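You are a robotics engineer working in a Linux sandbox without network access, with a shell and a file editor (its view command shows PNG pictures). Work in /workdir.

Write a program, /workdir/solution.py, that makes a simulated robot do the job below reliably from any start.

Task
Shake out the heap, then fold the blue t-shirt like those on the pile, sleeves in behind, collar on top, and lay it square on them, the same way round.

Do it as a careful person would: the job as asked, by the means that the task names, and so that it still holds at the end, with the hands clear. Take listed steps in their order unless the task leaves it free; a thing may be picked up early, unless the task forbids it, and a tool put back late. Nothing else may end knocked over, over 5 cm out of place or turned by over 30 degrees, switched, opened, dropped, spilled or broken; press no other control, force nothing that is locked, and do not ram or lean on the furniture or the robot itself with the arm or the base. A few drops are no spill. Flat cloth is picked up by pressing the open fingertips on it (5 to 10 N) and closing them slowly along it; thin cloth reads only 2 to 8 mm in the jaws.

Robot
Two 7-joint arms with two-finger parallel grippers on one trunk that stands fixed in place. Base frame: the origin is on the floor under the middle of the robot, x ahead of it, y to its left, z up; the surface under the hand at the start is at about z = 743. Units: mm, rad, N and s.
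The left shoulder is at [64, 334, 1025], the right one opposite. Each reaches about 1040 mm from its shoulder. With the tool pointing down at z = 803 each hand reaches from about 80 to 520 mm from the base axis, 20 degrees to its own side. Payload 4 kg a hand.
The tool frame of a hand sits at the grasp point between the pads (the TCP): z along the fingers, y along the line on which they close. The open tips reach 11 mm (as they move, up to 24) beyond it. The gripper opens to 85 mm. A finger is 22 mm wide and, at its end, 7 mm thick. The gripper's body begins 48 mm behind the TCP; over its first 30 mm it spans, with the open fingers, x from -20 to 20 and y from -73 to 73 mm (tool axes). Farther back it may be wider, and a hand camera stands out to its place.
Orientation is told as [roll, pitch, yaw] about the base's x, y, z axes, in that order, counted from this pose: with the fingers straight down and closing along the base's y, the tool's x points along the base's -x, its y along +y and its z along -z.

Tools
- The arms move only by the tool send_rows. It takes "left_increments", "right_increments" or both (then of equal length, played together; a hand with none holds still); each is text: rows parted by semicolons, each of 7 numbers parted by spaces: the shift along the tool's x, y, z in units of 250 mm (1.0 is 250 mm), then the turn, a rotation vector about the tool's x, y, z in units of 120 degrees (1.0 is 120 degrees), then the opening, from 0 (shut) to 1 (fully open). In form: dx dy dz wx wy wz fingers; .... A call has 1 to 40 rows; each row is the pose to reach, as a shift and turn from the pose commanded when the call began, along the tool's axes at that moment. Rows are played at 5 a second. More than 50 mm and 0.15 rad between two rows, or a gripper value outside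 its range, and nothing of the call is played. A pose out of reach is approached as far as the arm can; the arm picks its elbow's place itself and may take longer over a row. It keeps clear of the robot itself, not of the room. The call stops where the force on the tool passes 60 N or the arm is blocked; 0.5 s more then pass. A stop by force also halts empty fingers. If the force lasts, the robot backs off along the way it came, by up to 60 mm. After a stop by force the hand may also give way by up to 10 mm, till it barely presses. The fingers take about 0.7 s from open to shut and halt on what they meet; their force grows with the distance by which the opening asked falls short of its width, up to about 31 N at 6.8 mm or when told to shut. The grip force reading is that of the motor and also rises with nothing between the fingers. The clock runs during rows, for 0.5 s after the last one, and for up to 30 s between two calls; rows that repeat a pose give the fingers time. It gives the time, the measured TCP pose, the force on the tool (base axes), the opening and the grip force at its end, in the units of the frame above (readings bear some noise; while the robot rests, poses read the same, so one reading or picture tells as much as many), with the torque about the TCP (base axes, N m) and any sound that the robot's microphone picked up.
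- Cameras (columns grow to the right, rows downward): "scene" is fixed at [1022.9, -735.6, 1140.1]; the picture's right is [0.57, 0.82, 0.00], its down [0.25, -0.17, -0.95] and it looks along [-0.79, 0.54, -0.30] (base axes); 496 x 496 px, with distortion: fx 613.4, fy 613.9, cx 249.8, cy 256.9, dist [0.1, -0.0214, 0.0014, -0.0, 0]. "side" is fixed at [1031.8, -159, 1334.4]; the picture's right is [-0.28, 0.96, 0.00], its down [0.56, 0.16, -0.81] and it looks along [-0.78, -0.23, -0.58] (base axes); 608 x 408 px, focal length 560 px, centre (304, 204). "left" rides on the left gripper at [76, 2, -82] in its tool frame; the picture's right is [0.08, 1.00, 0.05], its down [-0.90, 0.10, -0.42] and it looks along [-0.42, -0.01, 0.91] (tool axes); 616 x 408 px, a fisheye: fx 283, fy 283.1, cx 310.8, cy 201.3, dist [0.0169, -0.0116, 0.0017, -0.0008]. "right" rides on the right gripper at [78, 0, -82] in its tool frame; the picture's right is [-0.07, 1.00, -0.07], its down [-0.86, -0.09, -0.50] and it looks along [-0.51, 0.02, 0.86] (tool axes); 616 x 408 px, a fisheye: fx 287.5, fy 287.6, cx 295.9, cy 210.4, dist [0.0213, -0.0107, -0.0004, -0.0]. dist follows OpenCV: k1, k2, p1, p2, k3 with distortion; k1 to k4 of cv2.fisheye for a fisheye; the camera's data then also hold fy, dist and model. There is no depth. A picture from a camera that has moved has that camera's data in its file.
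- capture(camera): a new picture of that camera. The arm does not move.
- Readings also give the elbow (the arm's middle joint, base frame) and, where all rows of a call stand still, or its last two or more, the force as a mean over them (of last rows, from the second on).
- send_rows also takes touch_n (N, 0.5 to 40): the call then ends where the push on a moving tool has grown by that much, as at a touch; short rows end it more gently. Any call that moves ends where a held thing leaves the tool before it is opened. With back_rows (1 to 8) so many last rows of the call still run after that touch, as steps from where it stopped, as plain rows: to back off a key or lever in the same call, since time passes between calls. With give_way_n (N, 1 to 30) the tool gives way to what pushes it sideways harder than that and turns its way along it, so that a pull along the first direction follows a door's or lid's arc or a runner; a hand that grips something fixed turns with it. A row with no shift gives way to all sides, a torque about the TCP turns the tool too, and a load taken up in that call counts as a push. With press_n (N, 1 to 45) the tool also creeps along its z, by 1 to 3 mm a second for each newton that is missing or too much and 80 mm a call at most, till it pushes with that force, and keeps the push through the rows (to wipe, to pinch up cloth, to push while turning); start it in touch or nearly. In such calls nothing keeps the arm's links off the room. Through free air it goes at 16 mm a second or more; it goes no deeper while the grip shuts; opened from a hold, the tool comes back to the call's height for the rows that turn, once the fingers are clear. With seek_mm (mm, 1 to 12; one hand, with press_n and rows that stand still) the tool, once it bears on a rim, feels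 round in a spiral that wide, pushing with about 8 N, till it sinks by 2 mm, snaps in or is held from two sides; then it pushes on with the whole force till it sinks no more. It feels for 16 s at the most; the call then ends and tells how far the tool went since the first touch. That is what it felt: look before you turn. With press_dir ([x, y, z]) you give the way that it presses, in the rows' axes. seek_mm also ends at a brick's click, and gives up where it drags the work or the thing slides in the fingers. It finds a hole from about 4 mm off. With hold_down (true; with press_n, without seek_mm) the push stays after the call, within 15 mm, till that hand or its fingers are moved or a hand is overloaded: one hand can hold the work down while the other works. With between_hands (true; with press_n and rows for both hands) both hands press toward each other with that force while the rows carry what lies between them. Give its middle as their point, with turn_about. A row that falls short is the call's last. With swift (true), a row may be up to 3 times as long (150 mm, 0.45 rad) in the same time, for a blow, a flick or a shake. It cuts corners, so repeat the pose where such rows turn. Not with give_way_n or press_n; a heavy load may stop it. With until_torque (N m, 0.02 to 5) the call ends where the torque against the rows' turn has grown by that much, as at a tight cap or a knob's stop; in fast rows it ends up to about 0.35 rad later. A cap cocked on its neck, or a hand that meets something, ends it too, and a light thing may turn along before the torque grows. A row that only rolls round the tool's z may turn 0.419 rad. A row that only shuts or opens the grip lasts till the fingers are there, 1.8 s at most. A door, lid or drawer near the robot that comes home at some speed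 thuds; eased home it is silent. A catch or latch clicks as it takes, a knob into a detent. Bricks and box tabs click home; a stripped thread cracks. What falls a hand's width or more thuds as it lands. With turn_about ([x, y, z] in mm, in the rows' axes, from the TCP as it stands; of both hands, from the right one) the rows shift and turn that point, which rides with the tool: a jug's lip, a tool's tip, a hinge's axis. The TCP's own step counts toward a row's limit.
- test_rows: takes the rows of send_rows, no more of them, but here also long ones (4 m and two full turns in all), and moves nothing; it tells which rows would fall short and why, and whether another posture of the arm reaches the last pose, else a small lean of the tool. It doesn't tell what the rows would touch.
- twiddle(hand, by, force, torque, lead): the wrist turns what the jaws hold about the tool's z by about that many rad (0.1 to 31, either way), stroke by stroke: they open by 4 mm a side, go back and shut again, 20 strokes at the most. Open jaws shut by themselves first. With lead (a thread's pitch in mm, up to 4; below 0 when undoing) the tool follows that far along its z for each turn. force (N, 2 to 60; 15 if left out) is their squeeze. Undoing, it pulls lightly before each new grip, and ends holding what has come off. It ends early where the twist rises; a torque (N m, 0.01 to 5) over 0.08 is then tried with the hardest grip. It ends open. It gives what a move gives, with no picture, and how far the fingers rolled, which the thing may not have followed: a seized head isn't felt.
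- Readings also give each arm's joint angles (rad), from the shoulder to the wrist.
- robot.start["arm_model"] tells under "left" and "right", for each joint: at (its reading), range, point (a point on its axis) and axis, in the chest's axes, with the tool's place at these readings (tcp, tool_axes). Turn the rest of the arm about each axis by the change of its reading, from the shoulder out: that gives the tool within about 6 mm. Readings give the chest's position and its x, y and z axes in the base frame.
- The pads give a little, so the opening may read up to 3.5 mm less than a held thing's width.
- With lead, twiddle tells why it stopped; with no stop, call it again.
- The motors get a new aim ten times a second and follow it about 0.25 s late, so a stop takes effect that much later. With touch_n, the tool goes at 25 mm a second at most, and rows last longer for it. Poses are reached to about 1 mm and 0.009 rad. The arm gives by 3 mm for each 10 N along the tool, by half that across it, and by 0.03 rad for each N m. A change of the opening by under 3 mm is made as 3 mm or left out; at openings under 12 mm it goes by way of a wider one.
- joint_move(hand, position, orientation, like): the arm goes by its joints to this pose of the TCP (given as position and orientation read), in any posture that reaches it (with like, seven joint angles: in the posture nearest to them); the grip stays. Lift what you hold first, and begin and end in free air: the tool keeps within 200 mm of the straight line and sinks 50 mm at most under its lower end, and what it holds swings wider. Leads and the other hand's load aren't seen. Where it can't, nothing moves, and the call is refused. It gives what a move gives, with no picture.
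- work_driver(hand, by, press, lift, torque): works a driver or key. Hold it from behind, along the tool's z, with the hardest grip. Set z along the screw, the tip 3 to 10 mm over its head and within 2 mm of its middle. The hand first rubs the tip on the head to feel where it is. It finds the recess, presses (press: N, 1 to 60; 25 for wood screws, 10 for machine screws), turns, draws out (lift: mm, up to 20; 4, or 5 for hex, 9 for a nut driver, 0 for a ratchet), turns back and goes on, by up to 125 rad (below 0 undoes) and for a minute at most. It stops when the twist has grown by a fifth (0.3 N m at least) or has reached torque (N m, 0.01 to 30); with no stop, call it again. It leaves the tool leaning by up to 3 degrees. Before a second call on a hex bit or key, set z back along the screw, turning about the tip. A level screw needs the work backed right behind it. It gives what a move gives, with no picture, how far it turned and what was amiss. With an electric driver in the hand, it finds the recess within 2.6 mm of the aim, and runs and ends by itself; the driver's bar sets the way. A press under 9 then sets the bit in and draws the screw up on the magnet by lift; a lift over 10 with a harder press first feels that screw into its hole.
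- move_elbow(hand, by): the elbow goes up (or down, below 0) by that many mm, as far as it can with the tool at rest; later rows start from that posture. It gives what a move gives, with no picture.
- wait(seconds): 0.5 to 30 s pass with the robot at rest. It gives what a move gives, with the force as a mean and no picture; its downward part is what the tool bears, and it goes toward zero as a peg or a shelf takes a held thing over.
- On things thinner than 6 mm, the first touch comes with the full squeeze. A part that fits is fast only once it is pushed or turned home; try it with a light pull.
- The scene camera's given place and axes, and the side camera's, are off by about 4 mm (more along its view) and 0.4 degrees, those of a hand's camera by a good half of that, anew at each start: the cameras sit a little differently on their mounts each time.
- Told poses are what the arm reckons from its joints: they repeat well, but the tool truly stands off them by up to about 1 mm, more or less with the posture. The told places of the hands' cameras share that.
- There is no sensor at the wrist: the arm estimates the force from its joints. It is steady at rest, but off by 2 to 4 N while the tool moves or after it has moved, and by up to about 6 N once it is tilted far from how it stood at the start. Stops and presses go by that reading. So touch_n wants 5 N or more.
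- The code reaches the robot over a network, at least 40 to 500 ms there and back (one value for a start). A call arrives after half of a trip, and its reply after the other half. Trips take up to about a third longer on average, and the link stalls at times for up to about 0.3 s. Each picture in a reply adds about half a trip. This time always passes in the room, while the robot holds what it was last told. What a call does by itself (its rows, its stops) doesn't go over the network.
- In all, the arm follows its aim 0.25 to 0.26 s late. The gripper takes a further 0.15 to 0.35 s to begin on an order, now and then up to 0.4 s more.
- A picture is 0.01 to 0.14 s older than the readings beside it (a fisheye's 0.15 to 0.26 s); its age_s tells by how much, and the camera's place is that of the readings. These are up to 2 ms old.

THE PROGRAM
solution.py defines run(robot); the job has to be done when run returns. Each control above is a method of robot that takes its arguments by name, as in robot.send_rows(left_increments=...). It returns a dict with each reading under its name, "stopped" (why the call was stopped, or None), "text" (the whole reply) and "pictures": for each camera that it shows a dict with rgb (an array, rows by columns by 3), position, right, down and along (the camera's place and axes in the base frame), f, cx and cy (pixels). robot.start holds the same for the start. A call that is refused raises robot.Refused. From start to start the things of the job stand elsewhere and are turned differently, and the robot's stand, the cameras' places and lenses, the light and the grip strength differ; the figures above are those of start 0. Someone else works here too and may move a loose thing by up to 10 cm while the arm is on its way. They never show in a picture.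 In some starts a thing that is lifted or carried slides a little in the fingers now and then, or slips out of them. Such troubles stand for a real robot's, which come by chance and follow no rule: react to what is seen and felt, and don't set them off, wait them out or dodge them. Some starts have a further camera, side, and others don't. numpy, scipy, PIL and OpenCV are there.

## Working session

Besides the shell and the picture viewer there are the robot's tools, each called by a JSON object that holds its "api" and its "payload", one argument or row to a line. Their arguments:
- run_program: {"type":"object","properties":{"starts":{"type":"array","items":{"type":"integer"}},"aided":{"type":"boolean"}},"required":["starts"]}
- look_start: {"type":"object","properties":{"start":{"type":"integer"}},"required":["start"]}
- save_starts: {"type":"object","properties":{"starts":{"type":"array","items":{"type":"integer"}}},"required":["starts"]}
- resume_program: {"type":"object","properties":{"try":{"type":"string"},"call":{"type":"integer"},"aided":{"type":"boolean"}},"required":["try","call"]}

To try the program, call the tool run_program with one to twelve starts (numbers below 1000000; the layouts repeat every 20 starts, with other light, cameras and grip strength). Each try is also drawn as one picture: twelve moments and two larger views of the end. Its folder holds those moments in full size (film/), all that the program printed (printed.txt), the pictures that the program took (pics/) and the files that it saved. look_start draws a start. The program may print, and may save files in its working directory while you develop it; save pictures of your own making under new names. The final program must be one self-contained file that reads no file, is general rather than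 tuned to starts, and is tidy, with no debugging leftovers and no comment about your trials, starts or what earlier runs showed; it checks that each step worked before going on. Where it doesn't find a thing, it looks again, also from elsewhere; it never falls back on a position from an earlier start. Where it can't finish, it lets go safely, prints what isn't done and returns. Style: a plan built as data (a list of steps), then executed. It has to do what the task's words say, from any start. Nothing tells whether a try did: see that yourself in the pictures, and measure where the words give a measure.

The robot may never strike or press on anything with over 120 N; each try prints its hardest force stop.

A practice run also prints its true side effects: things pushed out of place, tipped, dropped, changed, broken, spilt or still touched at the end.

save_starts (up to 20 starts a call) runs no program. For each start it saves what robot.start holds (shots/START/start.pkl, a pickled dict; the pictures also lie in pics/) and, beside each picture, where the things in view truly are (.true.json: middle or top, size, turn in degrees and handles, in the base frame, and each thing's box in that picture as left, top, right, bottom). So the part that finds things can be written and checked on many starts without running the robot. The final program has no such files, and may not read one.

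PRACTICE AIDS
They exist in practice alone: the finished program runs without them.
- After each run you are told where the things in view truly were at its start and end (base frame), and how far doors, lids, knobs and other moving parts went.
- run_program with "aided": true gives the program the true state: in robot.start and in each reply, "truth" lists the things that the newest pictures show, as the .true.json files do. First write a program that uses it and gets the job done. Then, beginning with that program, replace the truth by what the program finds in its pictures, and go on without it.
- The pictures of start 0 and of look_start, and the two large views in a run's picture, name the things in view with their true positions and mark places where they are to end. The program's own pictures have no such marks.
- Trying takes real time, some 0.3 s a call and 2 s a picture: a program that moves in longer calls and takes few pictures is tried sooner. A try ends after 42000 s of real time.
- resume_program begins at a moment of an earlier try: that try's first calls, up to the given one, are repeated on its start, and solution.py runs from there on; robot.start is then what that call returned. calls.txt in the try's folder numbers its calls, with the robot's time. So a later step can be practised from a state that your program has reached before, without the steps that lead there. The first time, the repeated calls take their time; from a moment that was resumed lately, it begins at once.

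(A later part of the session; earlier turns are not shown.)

{"api": "run_program", "payload": {
  "starts": [0,1,2,3,4,5,6,7,8,11,13,19],
  "aided": true
}}

```text
start 0: the program ran to its end; ended at 164 s after 65 calls; force stops 0; side effects: none; picture: runs/006_start0/film.png
truly, at the start (base frame, mm): blue t-shirt middle [583.0, -373.0, 770.0], its own corners (two of the hem, then the upper outer ends) [[632.0, -416.0, 744.0], [644.0, -325.0, 744.0], [629.0, -288.0, 744.0], [587.0, -466.0, 744.0]], the middle of its top edge [503.0, -310.0, 744.0], 20% lying open; folded blue t-shirt middle [521.0, -49.0, 782.0], turned -111.0 degrees; folded blue t-shirt middle [527.0, -47.0, 761.0], turned -113.0 degrees; pile board middle [525.0, -48.0, 747.0], turned -112.0 degrees
truly, at the end (base frame, mm): blue t-shirt middle [468.0, -551.0, 751.0], its own corners (two of the hem, then the upper outer ends) [[590.0, -325.0, 748.0], [687.0, -623.0, 748.0], [420.0, -812.0, 762.0], [376.0, -365.0, 745.0]], the middle of its top edge [488.0, -582.0, 752.0], 64% lying open; folded blue t-shirt middle [521.0, -49.0, 782.0], turned -111.0 degrees; folded blue t-shirt middle [527.0, -47.0, 761.0], turned -113.0 degrees; pile board middle [525.0, -48.0, 747.0], turned -112.0 degrees
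.5] w4.4 r:[559, -563, 1194] F[-0.4, 1.5, 0.4] w3.2 
   off by left 8 [0.901, 0.712, 0.136, 0.592, -0.126, 1.171, 1.347]
lay2     t=114.1 real=1267 l:[412, -259, 795] F[-0.6, -0.5, -1.2] w4.4 r:[406, -560, 785] F[-1.0, 2.7, -1.2] w3.2 
   off by left 8 [1.077, 1.145, 0.147, 0.731, -0.138, 1.265, 1.197]
drop     t=116.3 real=1289 l:[412, -257, 902] F[-0.6, -0.4, 0.8] w54.8 r:[411, -562, 897] F[-0.3, 0.4, -0.3] w55.6 
look     t=120.5 real=1292 l:[430, 60, 1072] F[-0.8, -0.6, -1.2] w82.8 r:[412, -710, 1082] F[-0.5, 0.1, 0.0] w85.2 
look     t=123.0 real=1294 l:[430, 60, 1072] F[-0.5, -0.3, 0.3] w82.8 r:[398, -416, 1080] F[-0.4, -1.1, 0.7] w85.2 
look     t=125.6 real=1296 l:[430, 60, 1072] F[0.2, -0.5, -0.3] w82.8 r:[648, -504, 1081] F[-1.3, 0.2, -0.9] w85.2 
truth 4 [[338.0, -279.0, 762.0], [372.0, -568.0, 778.0], [693.0, -648.0, 754.0], [633.0, -222.0, 744.0]] [769.0, -410.0, 745.0] 0.92 778.0 area 139352
pair (2, 3) [ 632. -202.] [ 698. -650.] [True, True]
down     t=129.5 real=1304 l:[633, -216, 776] F[-0.8, -1.0, -1.2] w50.0 r:[690, -632, 772] F[-1.6, 1.5, 0.1] w50.4 
pinch    t=138.4 real=1446 l:[632, -222, 770] F[-1.2, -0.8, 6.0] w4.0 r:[689, -634, 768] F[-1.7, 1.8, 7.3] w3.6 
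lift2    t=141.7 real=1515 l:[561, -257, 1215] F[-0.2, -1.5, -1.3] w3.6 r:[561, -662, 1216] F[-1.1, 1.0, 0.0] w3.6 
stretch  t=147.0 real=1610 l:[558, -264, 1214] F[0.8, -5.3, -0.9] w3.6 r:[562, -763, 1221] F[-0.6, 3.8, 0.7] w3.6 stopped in row 15 (right hand): the force on the tool changed by as much as was asked; the commanded pose now lies on the row's li
   off by right 34 [-0.67, 0.6, 0.136, 0.557, -0.098, 1.532, -0.459]
width 493.7289336465917
shake    t=148.9 real=1641 l:[559, -255, 1197] F[-0.2, -4.9, 1.1] w3.6 r:[559, -752, 1193] F[-0.7, 4.6, 0.4] w3.6 
lay2     t=153.6 real=1703 l:[410, -254, 786] F[0.2, -5.1, -0.9] w3.6 r:[408, -751, 786] F[-0.3, 6.3, 0.6] w3.6 
drop     t=155.6 real=1719 l:[411, -255, 894] F[0.1, -0.2, 0.1] w55.6 r:[410, -753, 897] F[-0.4, 0.5, -0.2] w55.2 
look     t=158.5 real=1720 l:[429, 61, 1072] F[-0.6, -0.6, -1.3] w85.2 r:[414, -709, 1082] F[-0.8, -0.4, 0.1] w84.8 
look     t=161.2 real=1723 l:[430, 59, 1071] F[-0.2, -0.2, -1.0] w85.2 r:[395, -416, 1082] F[-0.5, -0.4, -0.2] w84.8 
look     t=163.8 real=1725 l:[431, 60, 1072] F[-0.2, -0.5, -1.0] w85.2 r:[648, -504, 1081] F[-0.5, 1.2, -0.4] w84.8 
truth 5 [[590.0, -325.0, 748.0], [687.0, -623.0, 748.0], [420.0, -812.0, 762.0], [376.0, -365.0, 745.0]] [488.0, -582.0, 752.0] 0.64 775.0 area 94072

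start 1: the program ran to its end; ended at 158 s after 65 calls; force stops 0; side effects: none; picture: runs/006_start1/film.png
truly, at the start (base frame, mm): blue t-shirt middle [537.0, -413.0, 763.0], its own corners (two of the hem, then the upper outer ends) [[504.0, -471.0, 737.0], [596.0, -463.0, 737.0], [629.0, -439.0, 736.0], [446.0, -437.0, 736.0]], the middle of its top edge [580.0, -321.0, 737.0], 20% lying open; folded blue t-shirt middle [578.0, -69.0, 774.0], turned -60.0 degrees; folded blue t-shirt middle [583.0, -68.0, 753.0], turned -62.0 degrees; pile board middle [580.0, -65.0, 739.0], turned -61.0 degrees
truly, at the end (base frame, mm): blue t-shirt middle [605.0, -427.0, 741.0], its own corners (two of the hem, then the upper outer ends) [[394.0, -264.0, 745.0], [376.0, -567.0, 744.0], [724.0, -653.0, 743.0], [731.0, -270.0, 742.0]], the middle of its top edge [759.0, -415.0, 737.0], 84% lying open; folded blue t-shirt middle [578.0, -69.0, 774.0], turned -60.0 degrees; folded blue t-shirt middle [583.0, -68.0, 753.0], turned -62.0 degrees; pile board middle [580.0, -65.0, 739.0], turned -61.0 degrees
ay2     t=111.7 real=1032 l:[410, -286, 789] F[0.6, -2.8, 0.6] w4.3 r:[406, -559, 778] F[1.0, 3.5, 0.5] w3.2 
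   off by left 10 [1.009, 1.255, -0.208, 0.515, 0.204, 1.375, 1.728]
drop     t=113.6 real=1052 l:[410, -284, 899] F[-0.2, -0.1, 0.5] w54.8 r:[411, -563, 890] F[0.1, 1.4, -0.1] w55.7 
look     t=117.8 real=1059 l:[430, 60, 1066] F[0.1, -0.4, 1.3] w84.1 r:[414, -709, 1075] F[-0.5, 0.1, -1.7] w85.3 
look     t=120.1 real=1061 l:[430, 59, 1065] F[-0.2, -0.3, 1.2] w84.1 r:[396, -416, 1075] F[0.4, 0.2, 1.3] w85.3 
look     t=122.5 real=1064 l:[430, 60, 1066] F[-0.9, -0.4, 1.6] w84.1 r:[647, -506, 1075] F[-0.6, -1.0, 0.6] w85.3 
truth 4 [[310.0, -307.0, 739.0], [384.0, -560.0, 758.0], [727.0, -587.0, 742.0], [576.0, -319.0, 736.0]] [745.0, -362.0, 737.0] 0.67 769.0 area 100384
pair (0, 1) [ 308. -306.] [ 382. -562.] [True, True]
down     t=126.1 real=1069 l:[327, -310, 764] F[-0.2, 0.4, 0.4] w49.9 r:[395, -545, 764] F[-0.2, 0.0, 0.4] w50.5 
pinch    t=135.1 real=1196 l:[328, -311, 759] F[-0.7, 2.9, 7.3] w4.9 r:[395, -546, 762] F[-1.2, 0.1, 7.2] w4.1 
lift2    t=138.4 real=1260 l:[562, -282, 1211] F[-0.4, -1.5, 1.9] w4.9 r:[563, -513, 1211] F[-0.4, 0.3, -0.9] w4.1 
stretch  t=142.0 real=1314 l:[560, -286, 1210] F[0.2, -3.6, 2.1] w4.9 r:[561, -574, 1215] F[0.6, 3.0, -0.5] w4.1 stopped in row 9 (right hand): the force on the tool changed by as much as was asked; the commanded pose now lies on the row's lin
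   off by right 249 [-0.654, 0.579, -0.63, 0.602, 0.417, 1.836, 0.944]
width 278.5453868444823
shake    t=143.8 real=1338 l:[559, -281, 1194] F[-0.7, -2.7, 3.1] w4.9 r:[559, -562, 1186] F[0.1, 1.9, 0.5] w4.1 
   off by left 9 [0.925, 0.728, 0.141, 0.567, -0.129, 1.121, -0.325]
lay2     t=148.0 real=1399 l:[408, -281, 773] F[0.1, -1.9, 1.5] w4.3 r:[408, -562, 779] F[-0.4, 1.3, 0.1] w4.1 
   off by left 8 [1.079, 1.251, 0.12, 0.557, -0.119, 1.344, -0.49]
drop     t=149.4 real=1415 l:[409, -280, 883] F[-0.3, 1.0, -0.3] w55.1 r:[411, -564, 891] F[-0.5, 0.5, -0.6] w55.1 
look     t=152.7 real=1417 l:[429, 60, 1065] F[0.1, -0.3, 0.6] w85.3 r:[413, -709, 1075] F[-1.0, 1.2, -2.5] w85.3 
look     t=155.1 real=1419 l:[430, 59, 1065] F[-0.8, 0.3, 0.2] w85.3 r:[397, -416, 1074] F[-0.4, -1.1, -0.3] w85.3 
look     t=157.5 real=1422 l:[431, 60, 1066] F[-0.8, 0.6, -0.1] w85.3 r:[647, -505, 1075] F[-1.1, 0.4, -0.9] w85.3 
truth 5 [[394.0, -264.0, 745.0], [376.0, -567.0, 744.0], [724.0, -653.0, 743.0], [731.0, -270.0, 742.0]] [759.0, -415.0, 737.0] 0.84 769.0 area 128316

start 2: the program ran to its end; ended at 151 s after 65 calls; force stops 0; side effects: none; picture: runs/006_start2/film.png
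truly, at the start (base frame, mm): blue t-shirt middle [566.0, -388.0, 761.0], its own corners (two of the hem, then the upper outer ends) [[555.0, -453.0, 735.0], [638.0, -415.0, 735.0], [662.0, -382.0, 734.0], [489.0, -441.0, 734.0]], the middle of its top edge [577.0, -287.0, 735.0], 20% lying open; folded blue t-shirt middle [555.0, -16.0, 773.0], turned -78.0 degrees; folded blue t-shirt middle [564.0, -6.0, 751.0], turned -80.0 degrees; pile board middle [558.0, -12.0, 737.0], turned -79.0 degrees
truly, at the end (base frame, mm): blue t-shirt middle [536.0, -417.0, 742.0], its own corners (two of the hem, then the upper outer ends) [[611.0, -172.0, 735.0], [370.0, -281.0, 749.0], [436.0, -550.0, 751.0], [678.0, -429.0, 734.0]], the middle of its top edge [566.0, -587.0, 735.0], 77% lying open; folded blue t-shirt middle [555.0, -16.0, 773.0], turned -78.0 degrees; folded blue t-shirt middle [564.0, -6.0, 751.0], turned -80.0 degrees; pile board middle [558.0, -12.0, 737.0], turned -79.0 degrees
065, 1.801, -0.056]
width 326.3
shake    t=97.2 real=912 l:[562, -201, 1180] F[-0.3, -1.4, 0.1] w4.0 r:[560, -529, 1186] F[2.2, 3.7, 0.4] w3.6 
lay2     t=101.6 real=973 l:[409, -201, 782] F[-0.1, -3.3, -1.4] w3.6 r:[407, -526, 776] F[1.7, 4.4, 0.4] w3.6 
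drop     t=103.7 real=992 l:[411, -202, 887] F[1.7, 0.2, -1.1] w55.6 r:[410, -528, 888] F[1.6, 0.4, -0.9] w55.6 
look     t=107.5 real=997 l:[431, 60, 1063] F[1.4, -0.3, -0.2] w85.2 r:[413, -710, 1072] F[0.1, 1.0, 0.3] w85.2 
look     t=110.7 real=1000 l:[430, 60, 1064] F[0.9, -0.1, -0.1] w85.2 r:[398, -416, 1073] F[1.6, 1.0, 1.1] w85.2 
look     t=113.2 real=1002 l:[430, 60, 1064] F[-0.2, 0.1, -0.9] w85.2 r:[647, -504, 1073] F[0.4, 1.1, 2.2] w85.2 
truth 4 [[416.0, -198.0, 751.0], [595.0, -141.0, 740.0], [742.0, -393.0, 734.0], [415.0, -526.0, 761.0]] [573.0, -549.0, 739.0] 0.78 773.0 area 116740
pair (1, 2) [ 592. -138.] [ 752. -408.] [True, True]
down     t=117.7 real=1016 l:[584, -156, 763] F[0.6, -1.4, 0.4] w50.0 r:[734, -401, 764] F[0.5, 3.1, 0.8] w50.4 
pinch    t=126.3 real=1145 l:[585, -158, 760] F[0.8, -0.7, 7.8] w4.0 r:[735, -402, 760] F[0.8, -0.8, 7.5] w6.4 
lift2    t=129.5 real=1201 l:[560, -202, 1207] F[2.8, -0.4, -1.9] w3.6 r:[564, -477, 1208] F[0.9, 1.8, -0.6] w6.0 
stretch  t=134.1 real=1279 l:[558, -207, 1207] F[0.8, -3.1, -1.5] w3.2 r:[561, -560, 1213] F[0.6, 5.9, -0.6] w6.0 stopped in row 13 (right hand): the force on the tool changed by as much as was asked; the commanded pose now lies on the row's li
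   off by right 182 [-0.429, 0.501, -0.026, 0.668, 0.038, 1.778, -0.487]
width 345.89961455080237
shake    t=135.8 real=1306 l:[559, -200, 1191] F[-0.5, -0.2, 4.1] w3.2 r:[558, -548, 1185] F[0.2, 2.4, -1.6] w6.0 
   off by left 8 [0.829, 0.691, 0.056, 0.539, -0.047, 1.356, 1.775]
lay2     t=140.2 real=1377 l:[406, -198, 773] F[1.0, -4.5, 1.4] w4.0 r:[408, -546, 776] F[-0.8, 5.9, -0.2] w6.0 
drop     t=142.1 real=1401 l:[410, -201, 887] F[-0.1, 0.3, -1.1] w54.8 r:[410, -549, 889] F[0.9, -0.3, 0.4] w54.8 
look     t=146.0 real=1404 l:[431, 61, 1062] F[0.4, -0.3, -0.2] w85.2 r:[413, -710, 1074] F[0.5, 0.9, 0.3] w83.6 
look     t=148.5 real=1406 l:[430, 59, 1064] F[0.7, -0.3, 0.8] w85.2 r:[397, -417, 1074] F[1.7, -0.1, 0.7] w83.6 
look     t=151.0 real=1408 l:[430, 60, 1063] F[0.8, -1.1, 0.4] w85.2 r:[648, -504, 1072] F[0.9, 1.5, 1.5] w83.6 
truth 5 [[611.0, -172.0, 735.0], [370.0, -281.0, 749.0], [436.0, -550.0, 751.0], [678.0, -429.0, 734.0]] [566.0, -587.0, 735.0] 0.77 773.0 area 114276

start 3: the program ran to its end; ended at 169 s after 65 calls; force stops 0; side effects: none; picture: runs/006_start3/film.png
truly, at the start (base frame, mm): blue t-shirt middle [595.0, -310.0, 775.0], its own corners (two of the hem, then the upper outer ends) [[620.0, -249.0, 749.0], [530.0, -268.0, 749.0], [500.0, -295.0, 749.0], [681.0, -275.0, 749.0]], the middle of its top edge [563.0, -406.0, 749.0], 20% lying open; folded blue t-shirt middle [594.0, -33.0, 787.0], turned -54.0 degrees; folded blue t-shirt middle [599.0, -31.0, 765.0], turned -55.0 degrees; pile board middle [596.0, -29.0, 751.0], turned -54.0 degrees
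truly, at the end (base frame, mm): blue t-shirt middle [470.0, -435.0, 756.0], its own corners (two of the hem, then the upper outer ends) [[599.0, -230.0, 749.0], [687.0, -535.0, 755.0], [411.0, -694.0, 770.0], [397.0, -274.0, 760.0]], the middle of its top edge [481.0, -456.0, 754.0], 64% lying open; folded blue t-shirt middle [594.0, -33.0, 787.0], turned -54.0 degrees; folded blue t-shirt middle [599.0, -31.0, 765.0], turned -55.0 degrees; pile board middle [596.0, -29.0, 751.0], turned -54.0 degrees
337, 1.216, 1.81]
lay2     t=116.1 real=1270 l:[411, -253, 789] F[1.2, -5.2, 0.7] w4.4 r:[408, -525, 791] F[1.4, 5.5, 0.6] w2.2 
drop     t=118.2 real=1303 l:[411, -253, 900] F[1.2, 0.3, -0.6] w55.5 r:[410, -528, 903] F[0.0, 0.3, -0.6] w54.8 
look     t=122.5 real=1328 l:[429, 61, 1077] F[0.4, -0.7, -0.7] w83.6 r:[413, -710, 1087] F[0.6, 1.4, -0.7] w83.6 
look     t=125.4 real=1331 l:[431, 60, 1078] F[-0.9, 0.2, -0.9] w83.6 r:[395, -416, 1086] F[1.2, -0.5, 0.3] w83.6 
look     t=128.4 real=1333 l:[430, 60, 1078] F[0.1, -0.5, -0.9] w83.6 r:[649, -504, 1087] F[-0.6, 1.4, -0.3] w83.6 
truth 4 [[298.0, -371.0, 733.0], [378.0, -585.0, 758.0], [717.0, -595.0, 759.0], [559.0, -250.0, 749.0]] [732.0, -354.0, 749.0] 0.8 794.0 area 117696
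pair (2, 3) [ 562. -226.] [ 716. -594.] [True, True]
down     t=132.6 real=1344 l:[568, -242, 780] F[-0.1, 1.0, 0.5] w50.3 r:[702, -580, 777] F[0.8, -0.6, 1.8] w50.3 
pinch    t=141.8 real=1552 l:[570, -245, 777] F[-2.2, -1.5, 6.9] w6.3 r:[704, -580, 774] F[0.1, -0.2, 7.6] w4.1 
lift2    t=145.6 real=1639 l:[563, -254, 1219] F[-0.1, -0.3, -2.2] w5.2 r:[559, -602, 1223] F[1.7, -0.3, 0.4] w4.1 
   off by left 9 [0.822, 0.688, -0.119, 0.565, 0.096, 1.159, 0.62]
stretch  t=150.2 real=1708 l:[561, -258, 1218] F[-0.2, -2.1, -0.7] w5.2 r:[561, -683, 1228] F[1.5, 3.1, 0.5] w4.1 stopped in row 12 (right hand): the force on the tool changed by as much as was asked; the commanded pose now lies on the row's li
   off by right 111 [-0.654, 0.579, -0.133, 0.525, 0.099, 1.7, -0.628]
width 416.4
shake    t=152.0 real=1727 l:[563, -256, 1178] F[2.0, -3.1, -9.0] w5.2 r:[559, -672, 1203] F[-0.3, 2.1, 1.4] w4.1 
   off by left 20 [0.824, 0.73, -0.12, 0.579, 0.101, 1.176, 0.616]
lay2     t=157.1 real=1783 l:[413, -258, 812] F[-0.9, -1.0, -0.5] w4.8 r:[405, -668, 789] F[1.4, 1.9, 1.9] w4.1 
   off by left 20 [1.0, 1.112, -0.099, 0.759, 0.103, 1.246, 0.44]
drop     t=159.2 real=1798 l:[413, -258, 922] F[0.6, -0.2, -0.4] w54.8 r:[411, -671, 902] F[1.6, 0.1, -0.7] w55.5 
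look     t=162.2 real=1800 l:[431, 60, 1077] F[0.6, -0.2, -0.3] w85.1 r:[413, -709, 1088] F[0.8, 0.8, -0.2] w85.1 
look     t=165.1 real=1802 l:[430, 60, 1077] F[-1.0, 1.0, -0.2] w85.1 r:[397, -416, 1088] F[1.8, 0.3, 0.6] w85.1 
look     t=168.0 real=1805 l:[430, 59, 1078] F[-0.2, 0.6, -1.1] w85.1 r:[648, -505, 1086] F[0.8, 0.2, -0.2] w85.1 
truth 5 [[599.0, -230.0, 749.0], [687.0, -535.0, 755.0], [411.0, -694.0, 770.0], [397.0, -274.0, 760.0]] [481.0, -456.0, 754.0] 0.64 791.0 area 93528

start 4: the program ran to its end; ended at 175 s after 65 calls; force stops 0; side effects: none; picture: runs/006_start4/film.png
truly, at the start (base frame, mm): blue t-shirt middle [545.0, -377.0, 758.0], its own corners (two of the hem, then the upper outer ends) [[564.0, -315.0, 732.0], [476.0, -342.0, 732.0], [449.0, -372.0, 732.0], [628.0, -335.0, 732.0]], the middle of its top edge [522.0, -477.0, 732.0], 20% lying open; folded blue t-shirt middle [541.0, -91.0, 770.0], turned -94.0 degrees; folded blue t-shirt middle [549.0, -93.0, 749.0], turned -95.0 degrees; pile board middle [545.0, -89.0, 735.0], turned -95.0 degrees
truly, at the end (base frame, mm): blue t-shirt middle [604.0, -392.0, 737.0], its own corners (two of the hem, then the upper outer ends) [[377.0, -243.0, 742.0], [388.0, -526.0, 732.0], [702.0, -519.0, 732.0], [670.0, -244.0, 732.0]], the middle of its top edge [801.0, -385.0, 735.0], 85% lying open; folded blue t-shirt middle [541.0, -91.0, 770.0], turned -94.0 degrees; folded blue t-shirt middle [549.0, -93.0, 749.0], turned -95.0 degrees; pile board middle [545.0, -89.0, 735.0], turned -95.0 degrees
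ow's lin
   off by right 257 [-0.442, 0.499, -0.138, 0.682, 0.105, 1.791, -0.178]
width 262.8358057347771
shake    t=118.8 real=1103 l:[562, -265, 1178] F[1.8, -0.8, -0.2] w4.7 r:[559, -529, 1184] F[0.5, 0.0, 0.8] w4.7 
lay2     t=124.2 real=1179 l:[408, -265, 778] F[1.3, -2.7, 1.4] w4.7 r:[405, -528, 772] F[1.0, 1.7, 1.3] w4.7 
drop     t=126.6 real=1214 l:[412, -265, 885] F[1.7, 0.1, 0.4] w55.6 r:[412, -529, 885] F[-0.3, -0.3, 1.2] w54.9 
look     t=131.2 real=1219 l:[432, 60, 1061] F[0.4, 0.8, 1.0] w82.7 r:[412, -710, 1071] F[0.7, 0.1, -0.4] w83.2 
look     t=134.3 real=1221 l:[430, 60, 1060] F[1.0, 0.7, 0.6] w82.7 r:[396, -416, 1072] F[0.4, -1.7, 0.9] w83.2 
look     t=138.1 real=1224 l:[430, 60, 1061] F[1.3, 0.4, 0.4] w82.7 r:[647, -506, 1072] F[-0.7, -0.7, 0.2] w83.2 
truth 4 [[355.0, -250.0, 760.0], [345.0, -520.0, 739.0], [675.0, -604.0, 742.0], [636.0, -243.0, 732.0]] [734.0, -391.0, 732.0] 0.8 772.0 area 118424
pair (0, 1) [ 352. -250.] [ 346. -516.] [True, True]
down     t=142.2 real=1234 l:[363, -267, 760] F[1.0, 0.4, 1.6] w49.9 r:[363, -506, 759] F[0.5, -1.1, 2.2] w49.9 
pinch    t=147.5 real=1316 l:[363, -269, 756] F[1.8, -0.4, 7.1] w3.6 r:[364, -505, 756] F[0.9, 1.2, 7.8] w5.2 
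lift2    t=151.8 real=1389 l:[562, -270, 1204] F[1.3, 0.6, 0.4] w3.6 r:[561, -490, 1207] F[-1.1, 0.2, -1.3] w4.7 
stretch  t=154.8 real=1432 l:[560, -273, 1203] F[0.7, -3.1, -0.3] w3.6 r:[560, -529, 1211] F[-0.2, 2.9, 0.0] w4.7 stopped in row 7 (right hand): the force on the tool changed by as much as was asked; the commanded pose now lies on the row's lin
   off by right 276 [-0.548, 0.532, -0.468, 0.66, 0.29, 1.833, 0.792]
width 251.63580573477708
shake    t=156.7 real=1467 l:[562, -266, 1176] F[2.2, -2.6, -0.8] w3.6 r:[559, -518, 1183] F[0.1, 1.6, 1.4] w4.7 
lay2     t=162.3 real=1581 l:[407, -265, 782] F[0.7, -1.8, 0.5] w3.6 r:[406, -516, 774] F[2.4, 2.2, 1.6] w4.7 
drop     t=164.5 real=1607 l:[412, -264, 886] F[0.7, 0.7, 1.9] w55.6 r:[410, -518, 885] F[-1.7, -0.2, -1.2] w54.9 
look     t=167.8 real=1609 l:[432, 60, 1061] F[0.0, -0.3, 0.8] w82.7 r:[413, -710, 1071] F[-1.1, -0.5, 0.3] w85.3 
look     t=170.9 real=1612 l:[430, 60, 1061] F[0.3, 0.0, 0.5] w82.7 r:[397, -416, 1070] F[-0.7, -2.7, 1.0] w85.3 
look     t=174.0 real=1615 l:[430, 60, 1060] F[0.9, 0.4, 0.2] w82.7 r:[648, -504, 1070] F[-1.0, -1.2, 1.0] w85.3 
truth 5 [[377.0, -243.0, 742.0], [388.0, -526.0, 732.0], [702.0, -519.0, 732.0], [670.0, -244.0, 732.0]] [801.0, -385.0, 735.0] 0.85 759.0 area 127528

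start 5: the program ran to its end; ended at 156 s after 62 calls; force stops 0; side effects: none; picture: runs/006_start5/film.png
truly, at the start (base frame, mm): blue t-shirt middle [576.0, -355.0, 760.0], its own corners (two of the hem, then the upper outer ends) [[580.0, -289.0, 734.0], [501.0, -336.0, 734.0], [481.0, -371.0, 733.0], [647.0, -295.0, 733.0]], the middle of its top edge [576.0, -457.0, 734.0], 20% lying open; folded blue t-shirt middle [536.0, -59.0, 771.0], turned -62.0 degrees; folded blue t-shirt middle [542.0, -57.0, 750.0], turned -64.0 degrees; pile board middle [538.0, -54.0, 736.0], turned -63.0 degrees
truly, at the end (base frame, mm): blue t-shirt middle [510.0, -461.0, 741.0], its own corners (two of the hem, then the upper outer ends) [[402.0, -338.0, 776.0], [494.0, -217.0, 742.0], [764.0, -451.0, 739.0], [399.0, -624.0, 768.0]], the middle of its top edge [592.0, -620.0, 743.0], 77% lying open; folded blue t-shirt middle [536.0, -59.0, 771.0], turned -62.0 degrees; folded blue t-shirt middle [542.0, -57.0, 750.0], turned -64.0 degrees; pile board middle [538.0, -54.0, 736.0], turned -63.0 degrees
dth 437.09999999999997
shake    t=99.4 real=959 l:[560, -268, 1185] F[1.2, -1.9, 1.4] w4.8 r:[559, -708, 1184] F[0.1, 1.4, 0.6] w4.0 
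lay2     t=104.3 real=1028 l:[411, -272, 775] F[0.8, -3.4, -1.1] w4.8 r:[408, -705, 776] F[-0.7, 2.4, 2.6] w3.6 
drop     t=107.1 real=1057 l:[411, -269, 888] F[-0.1, 1.1, -1.3] w55.2 r:[412, -709, 888] F[-0.3, 0.3, 1.0] w54.8 
look     t=110.0 real=1059 l:[428, 61, 1063] F[-0.5, -1.1, -0.2] w85.2 r:[413, -709, 1072] F[-1.1, -0.7, 0.2] w85.2 
look     t=112.6 real=1061 l:[430, 60, 1062] F[1.5, 0.8, -0.5] w85.2 r:[395, -416, 1073] F[-1.4, -2.2, -0.2] w85.2 
look     t=115.5 real=1063 l:[430, 60, 1062] F[-0.4, -1.6, 0.0] w85.2 r:[648, -505, 1073] F[-1.6, -1.5, 2.5] w85.2 
truth 4 [[420.0, -288.0, 739.0], [383.0, -316.0, 746.0], [494.0, -578.0, 733.0], [554.0, -517.0, 733.0]] [399.0, -706.0, 737.0] 0.38 774.0 area 55344
pair (3, 0) [ 410. -276.] [ 564. -524.] [True, True]
down     t=120.2 real=1081 l:[413, -296, 762] F[0.7, -0.8, -0.4] w50.0 r:[543, -527, 762] F[-0.6, -1.7, 2.2] w50.0 
pinch    t=129.1 real=1259 l:[416, -297, 757] F[1.9, -0.6, 6.9] w4.4 r:[546, -526, 759] F[0.7, -1.3, 6.4] w4.0 
lift2    t=133.2 real=1341 l:[563, -273, 1204] F[0.9, 0.2, -0.9] w4.4 r:[561, -520, 1207] F[-1.3, -0.8, 0.7] w4.0 
   off by left 9 [0.915, 0.724, 0.168, 0.541, -0.164, 1.154, 1.075]
stretch  t=138.3 real=1423 l:[562, -277, 1202] F[1.7, -3.1, 1.0] w4.0 r:[560, -616, 1212] F[-0.5, 1.5, 0.2] w4.0 stopped in row 14 (right hand): the force on the tool changed by as much as was asked; the commanded pose now lies on the row's li
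   off by right 194 [-0.632, 0.56, -0.356, 0.606, 0.251, 1.759, 0.017]
width 331.69999999999993
shake    t=140.0 real=1453 l:[562, -269, 1176] F[1.5, 0.4, -3.0] w4.0 r:[560, -602, 1186] F[0.0, 1.1, 0.9] w4.0 
lay2     t=144.9 real=1554 l:[408, -271, 784] F[0.8, -3.2, -0.2] w4.0 r:[405, -601, 774] F[0.3, 2.2, 2.1] w4.0 
drop     t=146.9 real=1588 l:[412, -269, 887] F[0.1, 0.1, -1.0] w54.8 r:[412, -602, 888] F[-1.4, 2.3, 0.2] w55.2 
look     t=150.1 real=1599 l:[430, 60, 1063] F[1.7, 0.2, -1.6] w85.2 r:[413, -711, 1072] F[-0.5, -1.3, 0.9] w85.2 
look     t=152.8 real=1602 l:[430, 60, 1062] F[0.3, 1.7, 0.8] w85.2 r:[398, -416, 1072] F[-1.4, -0.6, -0.3] w85.2 
look     t=155.6 real=1604 l:[430, 60, 1062] F[-0.4, 1.5, -0.5] w85.2 r:[648, -504, 1072] F[0.1, -0.6, 1.6] w85.2 
truth 5 [[402.0, -338.0, 776.0], [494.0, -217.0, 742.0], [764.0, -451.0, 739.0], [399.0, -624.0, 768.0]] [592.0, -620.0, 743.0] 0.77 783.0 area 115668

start 6: the program ran to its end; ended at 164 s after 65 calls; force stops 0; side effects: none; picture: runs/006_start6/film.png
truly, at the start (base frame, mm): blue t-shirt middle [561.0, -424.0, 765.0], its own corners (two of the hem, then the upper outer ends) [[623.0, -402.0, 739.0], [549.0, -348.0, 739.0], [509.0, -343.0, 738.0], [645.0, -465.0, 738.0]], the middle of its top edge [468.0, -464.0, 739.0], 20% lying open; folded blue t-shirt middle [556.0, -68.0, 776.0], turned -103.0 degrees; folded blue t-shirt middle [564.0, -74.0, 755.0], turned -105.0 degrees; pile board middle [561.0, -67.0, 741.0], turned -104.0 degrees
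truly, at the end (base frame, mm): blue t-shirt middle [482.0, -482.0, 743.0], its own corners (two of the hem, then the upper outer ends) [[700.0, -338.0, 742.0], [668.0, -652.0, 747.0], [387.0, -719.0, 756.0], [414.0, -238.0, 750.0]], the middle of its top edge [473.0, -482.0, 745.0], 71% lying open; folded blue t-shirt middle [556.0, -68.0, 776.0], turned -103.0 degrees; folded blue t-shirt middle [564.0, -74.0, 755.0], turned -105.0 degrees; pile board middle [561.0, -67.0, 741.0], turned -104.0 degrees
1.7, 0.5, 0.9] w55.6 
look     t=117.3 real=1249 l:[432, 59, 1067] F[0.3, -1.7, 0.4] w85.2 r:[413, -709, 1077] F[-2.4, 2.6, 0.2] w83.6 
look     t=120.2 real=1252 l:[430, 60, 1067] F[1.2, -0.8, 0.4] w85.2 r:[397, -416, 1077] F[-2.0, 0.8, -0.3] w83.6 
look     t=123.2 real=1254 l:[431, 60, 1067] F[0.8, -0.3, 0.4] w85.2 r:[648, -504, 1077] F[-2.1, -0.2, -1.7] w83.6 
truth 4 [[398.0, -285.0, 763.0], [446.0, -573.0, 759.0], [678.0, -661.0, 749.0], [628.0, -218.0, 739.0]] [750.0, -431.0, 739.0] 0.83 770.0 area 124108
pair (2, 3) [ 634. -212.] [ 676. -662.] [True, True]
down     t=127.4 real=1263 l:[627, -221, 768] F[0.1, -2.4, 1.0] w50.0 r:[668, -645, 767] F[-1.9, 1.7, 0.0] w50.0 
pinch    t=136.8 real=1411 l:[627, -231, 764] F[-2.0, 0.0, 8.1] w4.0 r:[667, -646, 764] F[-1.8, 0.1, 7.0] w4.4 
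   off by left 12 [0.623, 1.386, 0.045, 0.394, -0.518, 1.173, 1.26]
lift2    t=140.2 real=1476 l:[560, -265, 1209] F[1.4, -2.1, -0.4] w4.0 r:[562, -664, 1212] F[-1.5, 1.2, -2.1] w4.4 
   off by left 9 [0.949, 0.723, 0.286, 0.522, -0.244, 1.203, 1.019]
stretch  t=145.3 real=1566 l:[559, -268, 1208] F[1.5, -4.0, 0.5] w4.0 r:[561, -760, 1217] F[-1.3, 4.4, -2.1] w4.4 stopped in row 14 (right hand): the force on the tool changed by as much as was asked; the commanded pose now lies on the row's li
   off by right 43 [-0.703, 0.618, 0.023, 0.527, -0.014, 1.566, -0.431]
width 482.6
shake    t=147.2 real=1597 l:[559, -260, 1199] F[-0.8, -2.3, 4.4] w4.0 r:[558, -744, 1195] F[-1.7, 3.3, -0.8] w4.4 
   off by left 13 [0.939, 0.705, 0.253, 0.578, -0.223, 1.173, 1.025]
   off by right 8 [-0.689, 0.641, 0.03, 0.529, -0.024, 1.618, -0.443]
lay2     t=152.6 real=1670 l:[405, -258, 771] F[0.3, -4.2, 1.2] w4.0 r:[405, -743, 775] F[-0.9, 4.4, 0.5] w4.4 
   off by left 13 [1.115, 1.19, 0.262, 0.719, -0.258, 1.276, 0.887]
   off by right 8 [-0.876, 0.846, -0.002, 1.492, 0.005, 0.81, -0.274]
drop     t=154.9 real=1687 l:[407, -257, 882] F[-0.5, -1.0, -1.2] w55.6 r:[408, -745, 887] F[-3.3, 1.6, -0.1] w54.8 
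look     t=158.0 real=1689 l:[428, 59, 1068] F[-0.1, -1.4, -0.2] w85.2 r:[414, -710, 1077] F[-2.3, 2.4, -0.3] w85.2 
look     t=160.8 real=1691 l:[430, 60, 1067] F[-0.4, -1.0, 0.4] w85.2 r:[396, -416, 1077] F[-1.7, 1.5, -1.0] w85.2 
look     t=163.6 real=1693 l:[431, 60, 1067] F[-0.7, -0.7, 0.4] w85.2 r:[648, -505, 1076] F[-2.2, 0.8, -2.2] w85.2 
truth 5 [[700.0, -338.0, 742.0], [668.0, -652.0, 747.0], [387.0, -719.0, 756.0], [414.0, -238.0, 750.0]] [473.0, -482.0, 745.0] 0.71 763.0 area 104660

start 7: the program ran to its end; ended at 163 s after 65 calls; force stops 0; side effects: none; picture: runs/006_start7/film.png
truly, at the start (base frame, mm): blue t-shirt middle [618.0, -300.0, 765.0], its own corners (two of the hem, then the upper outer ends) [[662.0, -252.0, 739.0], [571.0, -239.0, 739.0], [533.0, -253.0, 738.0], [711.0, -298.0, 738.0]], the middle of its top edge [554.0, -379.0, 739.0], 20% lying open; folded blue t-shirt middle [574.0, 83.0, 776.0], turned -91.0 degrees; folded blue t-shirt middle [582.0, 78.0, 755.0], turned -92.0 degrees; pile board middle [578.0, 86.0, 741.0], turned -92.0 degrees
truly, at the end (base frame, mm): blue t-shirt middle [570.0, -259.0, 743.0], its own corners (two of the hem, then the upper outer ends) [[643.0, -22.0, 752.0], [391.0, -102.0, 739.0], [392.0, -421.0, 747.0], [821.0, -273.0, 739.0]], the middle of its top edge [620.0, -437.0, 739.0], 86% lying open; folded blue t-shirt middle [574.0, 83.0, 776.0], turned -91.0 degrees; folded blue t-shirt middle [582.0, 78.0, 755.0], turned -92.0 degrees; pile board middle [578.0, 86.0, 741.0], turned -92.0 degrees
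   off by right 245 [-0.089, 0.436, 0.016, 0.749, -0.002, 1.852, -0.705]
width 282.98412535445385
shake    t=108.5 real=1249 l:[559, -82, 1193] F[-1.8, -1.2, 3.5] w4.8 r:[559, -368, 1188] F[0.3, 5.0, 2.1] w4.1 
lay2     t=112.7 real=1328 l:[408, -81, 778] F[1.1, -4.8, 0.9] w4.8 r:[408, -368, 780] F[-2.1, 7.1, 0.1] w4.1 
drop     t=114.6 real=1354 l:[410, -82, 889] F[-1.4, 0.5, -0.4] w54.7 r:[411, -368, 892] F[-0.3, 1.4, -0.5] w55.3 
look     t=118.7 real=1359 l:[431, 60, 1066] F[-0.7, 2.5, -1.8] w84.8 r:[414, -711, 1074] F[-0.7, 3.7, -0.7] w85.2 
look     t=121.0 real=1361 l:[429, 60, 1066] F[0.1, 2.4, -0.4] w84.8 r:[397, -416, 1076] F[-0.7, 0.9, 0.3] w85.2 
look     t=123.2 real=1363 l:[431, 60, 1066] F[-0.9, 1.9, 0.8] w84.8 r:[647, -505, 1076] F[-2.2, 0.9, -1.4] w85.2 
truth 4 [[391.0, -90.0, 751.0], [390.0, -391.0, 762.0], [676.0, -396.0, 738.0], [599.0, -42.0, 738.0]] [692.0, -206.0, 740.0] 0.76 770.0 area 114392
pair (1, 2) [ 384. -390.] [ 676. -404.] [True, True]
down     t=127.2 real=1373 l:[398, -367, 767] F[-2.5, 2.1, 1.3] w50.3 r:[679, -384, 766] F[-0.4, 2.3, -0.1] w50.3 
pinch    t=134.9 real=1514 l:[400, -373, 764] F[-0.2, 2.5, 7.1] w4.1 r:[677, -384, 763] F[-2.3, 3.2, 6.3] w4.1 
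lift2    t=140.6 real=1657 l:[562, -85, 1210] F[-0.4, 1.4, -0.7] w3.6 r:[561, -347, 1211] F[-1.4, 3.0, -0.4] w4.1 
stretch  t=145.2 real=1714 l:[561, -90, 1210] F[-0.2, -0.9, -0.7] w3.6 r:[560, -433, 1215] F[-1.8, 5.2, -0.2] w4.1 stopped in row 13 (right hand): the force on the tool changed by as much as was asked; the commanded pose now lies on the row's li
   off by right 191 [0.068, 0.471, 0.621, 0.75, -0.309, 1.864, -2.714]
width 337.48412535445385
shake    t=146.8 real=1728 l:[558, -83, 1188] F[-0.6, -2.3, 0.1] w3.6 r:[559, -422, 1188] F[-1.4, 5.1, -1.2] w4.1 
lay2     t=151.2 real=1769 l:[410, -82, 780] F[0.4, -2.6, -0.1] w4.1 r:[405, -422, 781] F[0.1, 5.1, 1.7] w4.1 
drop     t=153.1 real=1779 l:[410, -84, 891] F[-0.4, 2.7, -1.1] w54.7 r:[412, -422, 891] F[-1.8, 2.0, 1.6] w54.7 
look     t=158.3 real=1782 l:[430, 60, 1066] F[-1.2, 0.6, -0.4] w82.8 r:[413, -711, 1074] F[-0.9, 3.1, 0.2] w85.2 
look     t=160.5 real=1784 l:[431, 60, 1066] F[-0.3, 2.4, 0.3] w82.8 r:[397, -416, 1076] F[0.8, 2.9, 2.7] w85.2 
look     t=162.8 real=1786 l:[430, 60, 1066] F[0.4, 1.5, 0.7] w82.8 r:[648, -505, 1075] F[-0.6, 2.7, -0.2] w85.2 
truth 5 [[643.0, -22.0, 752.0], [391.0, -102.0, 739.0], [392.0, -421.0, 747.0], [821.0, -273.0, 739.0]] [620.0, -437.0, 739.0] 0.86 771.0 area 128172

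start 8: the program ran to its end; ended at 177 s after 65 calls; force stops 0; side effects: none; picture: runs/006_start8/film.png
truly, at the start (base frame, mm): blue t-shirt middle [525.0, -437.0, 768.0], its own corners (two of the hem, then the upper outer ends) [[518.0, -502.0, 742.0], [599.0, -459.0, 742.0], [620.0, -425.0, 742.0], [451.0, -494.0, 742.0]], the middle of its top edge [529.0, -335.0, 742.0], 20% lying open; folded blue t-shirt middle [573.0, -104.0, 780.0], turned -76.0 degrees; folded blue t-shirt middle [581.0, -97.0, 759.0], turned -78.0 degrees; pile board middle [576.0, -100.0, 745.0], turned -77.0 degrees
truly, at the end (base frame, mm): blue t-shirt middle [419.0, -524.0, 756.0], its own corners (two of the hem, then the upper outer ends) [[460.0, -313.0, 742.0], [458.0, -383.0, 742.0], [376.0, -707.0, 776.0], [467.0, -574.0, 759.0]], the middle of its top edge [464.0, -687.0, 742.0], 31% lying open; folded blue t-shirt middle [573.0, -104.0, 780.0], turned -76.0 degrees; folded blue t-shirt middle [581.0, -97.0, 759.0], turned -78.0 degrees; pile board middle [576.0, -100.0, 745.0], turned -77.0 degrees
:[411, -292, 894] F[-1.5, 0.3, -0.5] w55.6 r:[411, -648, 897] F[-0.7, 1.2, -1.0] w55.6 
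look     t=129.0 real=1367 l:[432, 59, 1070] F[-0.5, -2.0, -0.5] w85.2 r:[414, -710, 1080] F[-1.8, -0.5, -0.3] w85.2 
look     t=131.9 real=1369 l:[430, 60, 1070] F[0.4, 0.6, -0.3] w85.2 r:[397, -416, 1080] F[-1.2, -1.0, -3.0] w85.2 
look     t=134.7 real=1372 l:[431, 60, 1071] F[-1.7, -0.2, -0.3] w85.2 r:[647, -505, 1080] F[0.0, -1.0, -0.6] w85.2 
truth 4 [[509.0, -387.0, 742.0], [400.0, -343.0, 747.0], [418.0, -665.0, 772.0], [491.0, -541.0, 761.0]] [442.0, -673.0, 743.0] 0.33 786.0 area 46892
pair far [ 478. -292.] [ 392. -684.] [True, True]
down     t=139.2 real=1384 l:[471, -307, 772] F[-0.7, -0.3, 0.8] w50.4 r:[400, -666, 770] F[-2.2, 1.3, 0.7] w50.4 
pinch    t=148.4 real=1602 l:[473, -310, 768] F[-0.8, 0.8, 6.8] w6.0 r:[400, -665, 771] F[-0.2, 2.3, 7.0] w7.2 
lift2    t=152.2 real=1689 l:[561, -294, 1213] F[-1.0, 0.9, -0.5] w5.2 r:[560, -646, 1217] F[-1.4, 1.1, -0.8] w6.8 
   off by left 8 [0.908, 0.721, 0.063, 0.562, -0.068, 1.065, 0.822]
stretch  t=156.8 real=1756 l:[558, -299, 1212] F[-1.9, -3.9, -0.7] w5.2 r:[562, -726, 1220] F[-0.6, 3.0, -0.9] w6.8 stopped in row 12 (right hand): the force on the tool changed by as much as was asked; the commanded pose now lies on the row's li
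   off by right 107 [-0.628, 0.592, 0.134, 0.545, -0.094, 1.614, -1.054]
width 420.4
shake    t=158.6 real=1775 l:[563, -294, 1174] F[0.9, -3.4, -6.8] w5.2 r:[557, -715, 1199] F[-1.7, 3.2, 2.7] w6.8 
   off by left 17 [0.901, 0.764, 0.049, 0.56, -0.054, 1.093, 0.826]
   off by right 9 [-0.616, 0.614, 0.141, 0.548, -0.099, 1.663, -1.073]
lay2     t=163.7 real=1832 l:[410, -297, 801] F[-0.1, -2.3, 0.1] w5.2 r:[405, -712, 780] F[-1.1, 1.0, 1.2] w6.8 
   off by left 16 [1.079, 1.197, 0.068, 0.59, -0.061, 1.295, 0.644]
   off by right 8 [-0.773, 0.799, 0.103, 1.59, -0.101, 0.768, -0.848]
drop     t=166.8 real=1852 l:[411, -297, 910] F[0.1, -0.8, 0.6] w55.2 r:[406, -712, 889] F[-0.1, 0.6, 1.0] w55.6 
look     t=170.7 real=1854 l:[429, 60, 1072] F[-0.2, -0.3, -1.2] w84.8 r:[412, -710, 1081] F[-1.5, 1.5, -1.9] w85.2 
look     t=173.5 real=1857 l:[430, 60, 1071] F[-1.7, -0.3, 1.3] w84.8 r:[396, -417, 1080] F[1.0, 1.0, -1.3] w85.2 
look     t=176.4 real=1859 l:[431, 60, 1071] F[-1.8, -0.2, -0.1] w84.8 r:[648, -506, 1081] F[-1.7, 1.0, -0.7] w85.2 
truth 5 [[460.0, -313.0, 742.0], [458.0, -383.0, 742.0], [376.0, -707.0, 776.0], [467.0, -574.0, 759.0]] [464.0, -687.0, 742.0] 0.31 785.0 area 44988

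start 11: the program ran to its end; ended at 162 s after 65 calls; force stops 0; side effects: none; picture: runs/006_start11/film.png
truly, at the start (base frame, mm): blue t-shirt middle [538.0, -435.0, 767.0], its own corners (two of the hem, then the upper outer ends) [[473.0, -428.0, 741.0], [516.0, -509.0, 741.0], [550.0, -530.0, 740.0], [481.0, -361.0, 740.0]], the middle of its top edge [640.0, -439.0, 741.0], 20% lying open; folded blue t-shirt middle [568.0, -150.0, 778.0], turned -97.0 degrees; folded blue t-shirt middle [576.0, -153.0, 757.0], turned -99.0 degrees; pile board middle [573.0, -148.0, 743.0], turned -98.0 degrees
truly, at the end (base frame, mm): blue t-shirt middle [590.0, -480.0, 744.0], its own corners (two of the hem, then the upper outer ends) [[382.0, -306.0, 743.0], [355.0, -597.0, 747.0], [675.0, -721.0, 745.0], [675.0, -344.0, 740.0]], the middle of its top edge [790.0, -494.0, 741.0], 92% lying open; folded blue t-shirt middle [568.0, -150.0, 778.0], turned -97.0 degrees; folded blue t-shirt middle [576.0, -153.0, 757.0], turned -99.0 degrees; pile board middle [573.0, -148.0, 743.0], turned -98.0 degrees
 1174] F[1.7, -4.3, -5.8] w4.5 r:[559, -590, 1193] F[0.9, 3.0, -0.7] w2.4 
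   off by left 15 [0.887, 0.805, -0.134, 0.543, 0.129, 0.991, 1.744]
lay2     t=112.6 real=1035 l:[413, -332, 800] F[0.4, -4.4, 0.1] w4.5 r:[410, -587, 781] F[2.3, 3.2, 0.5] w2.4 
   off by left 16 [1.052, 1.211, -0.106, 0.581, 0.106, 1.187, 1.588]
drop     t=114.8 real=1062 l:[413, -331, 908] F[0.8, 0.6, 0.5] w54.9 r:[409, -593, 894] F[0.5, -0.8, -0.2] w54.9 
look     t=119.0 real=1069 l:[430, 60, 1069] F[-0.3, -1.8, 0.2] w84.7 r:[413, -709, 1079] F[0.8, 0.3, -0.3] w85.0 
look     t=121.4 real=1071 l:[429, 60, 1068] F[0.0, -1.5, 0.4] w84.7 r:[396, -417, 1078] F[1.3, -1.4, -0.2] w85.0 
look     t=124.0 real=1074 l:[431, 60, 1069] F[0.6, 0.3, 1.4] w84.7 r:[648, -505, 1078] F[1.1, 0.9, -0.9] w85.0 
truth 4 [[297.0, -377.0, 742.0], [391.0, -599.0, 773.0], [670.0, -574.0, 740.0], [573.0, -389.0, 740.0]] [738.0, -416.0, 741.0] 0.59 777.0 area 87032
pair (0, 1) [ 298. -380.] [ 394. -596.] [True, True]
down     t=128.9 real=1087 l:[311, -381, 772] F[0.6, 0.8, 1.7] w50.4 r:[406, -579, 768] F[0.5, -0.4, -0.4] w49.7 
pinch    t=137.6 real=1235 l:[318, -381, 765] F[0.4, 2.3, 7.2] w3.8 r:[406, -580, 765] F[-0.4, 0.4, 7.3] w3.5 
lift2    t=140.9 real=1300 l:[561, -334, 1212] F[0.4, -0.9, -1.0] w3.8 r:[559, -536, 1215] F[0.7, -1.4, -0.7] w3.5 
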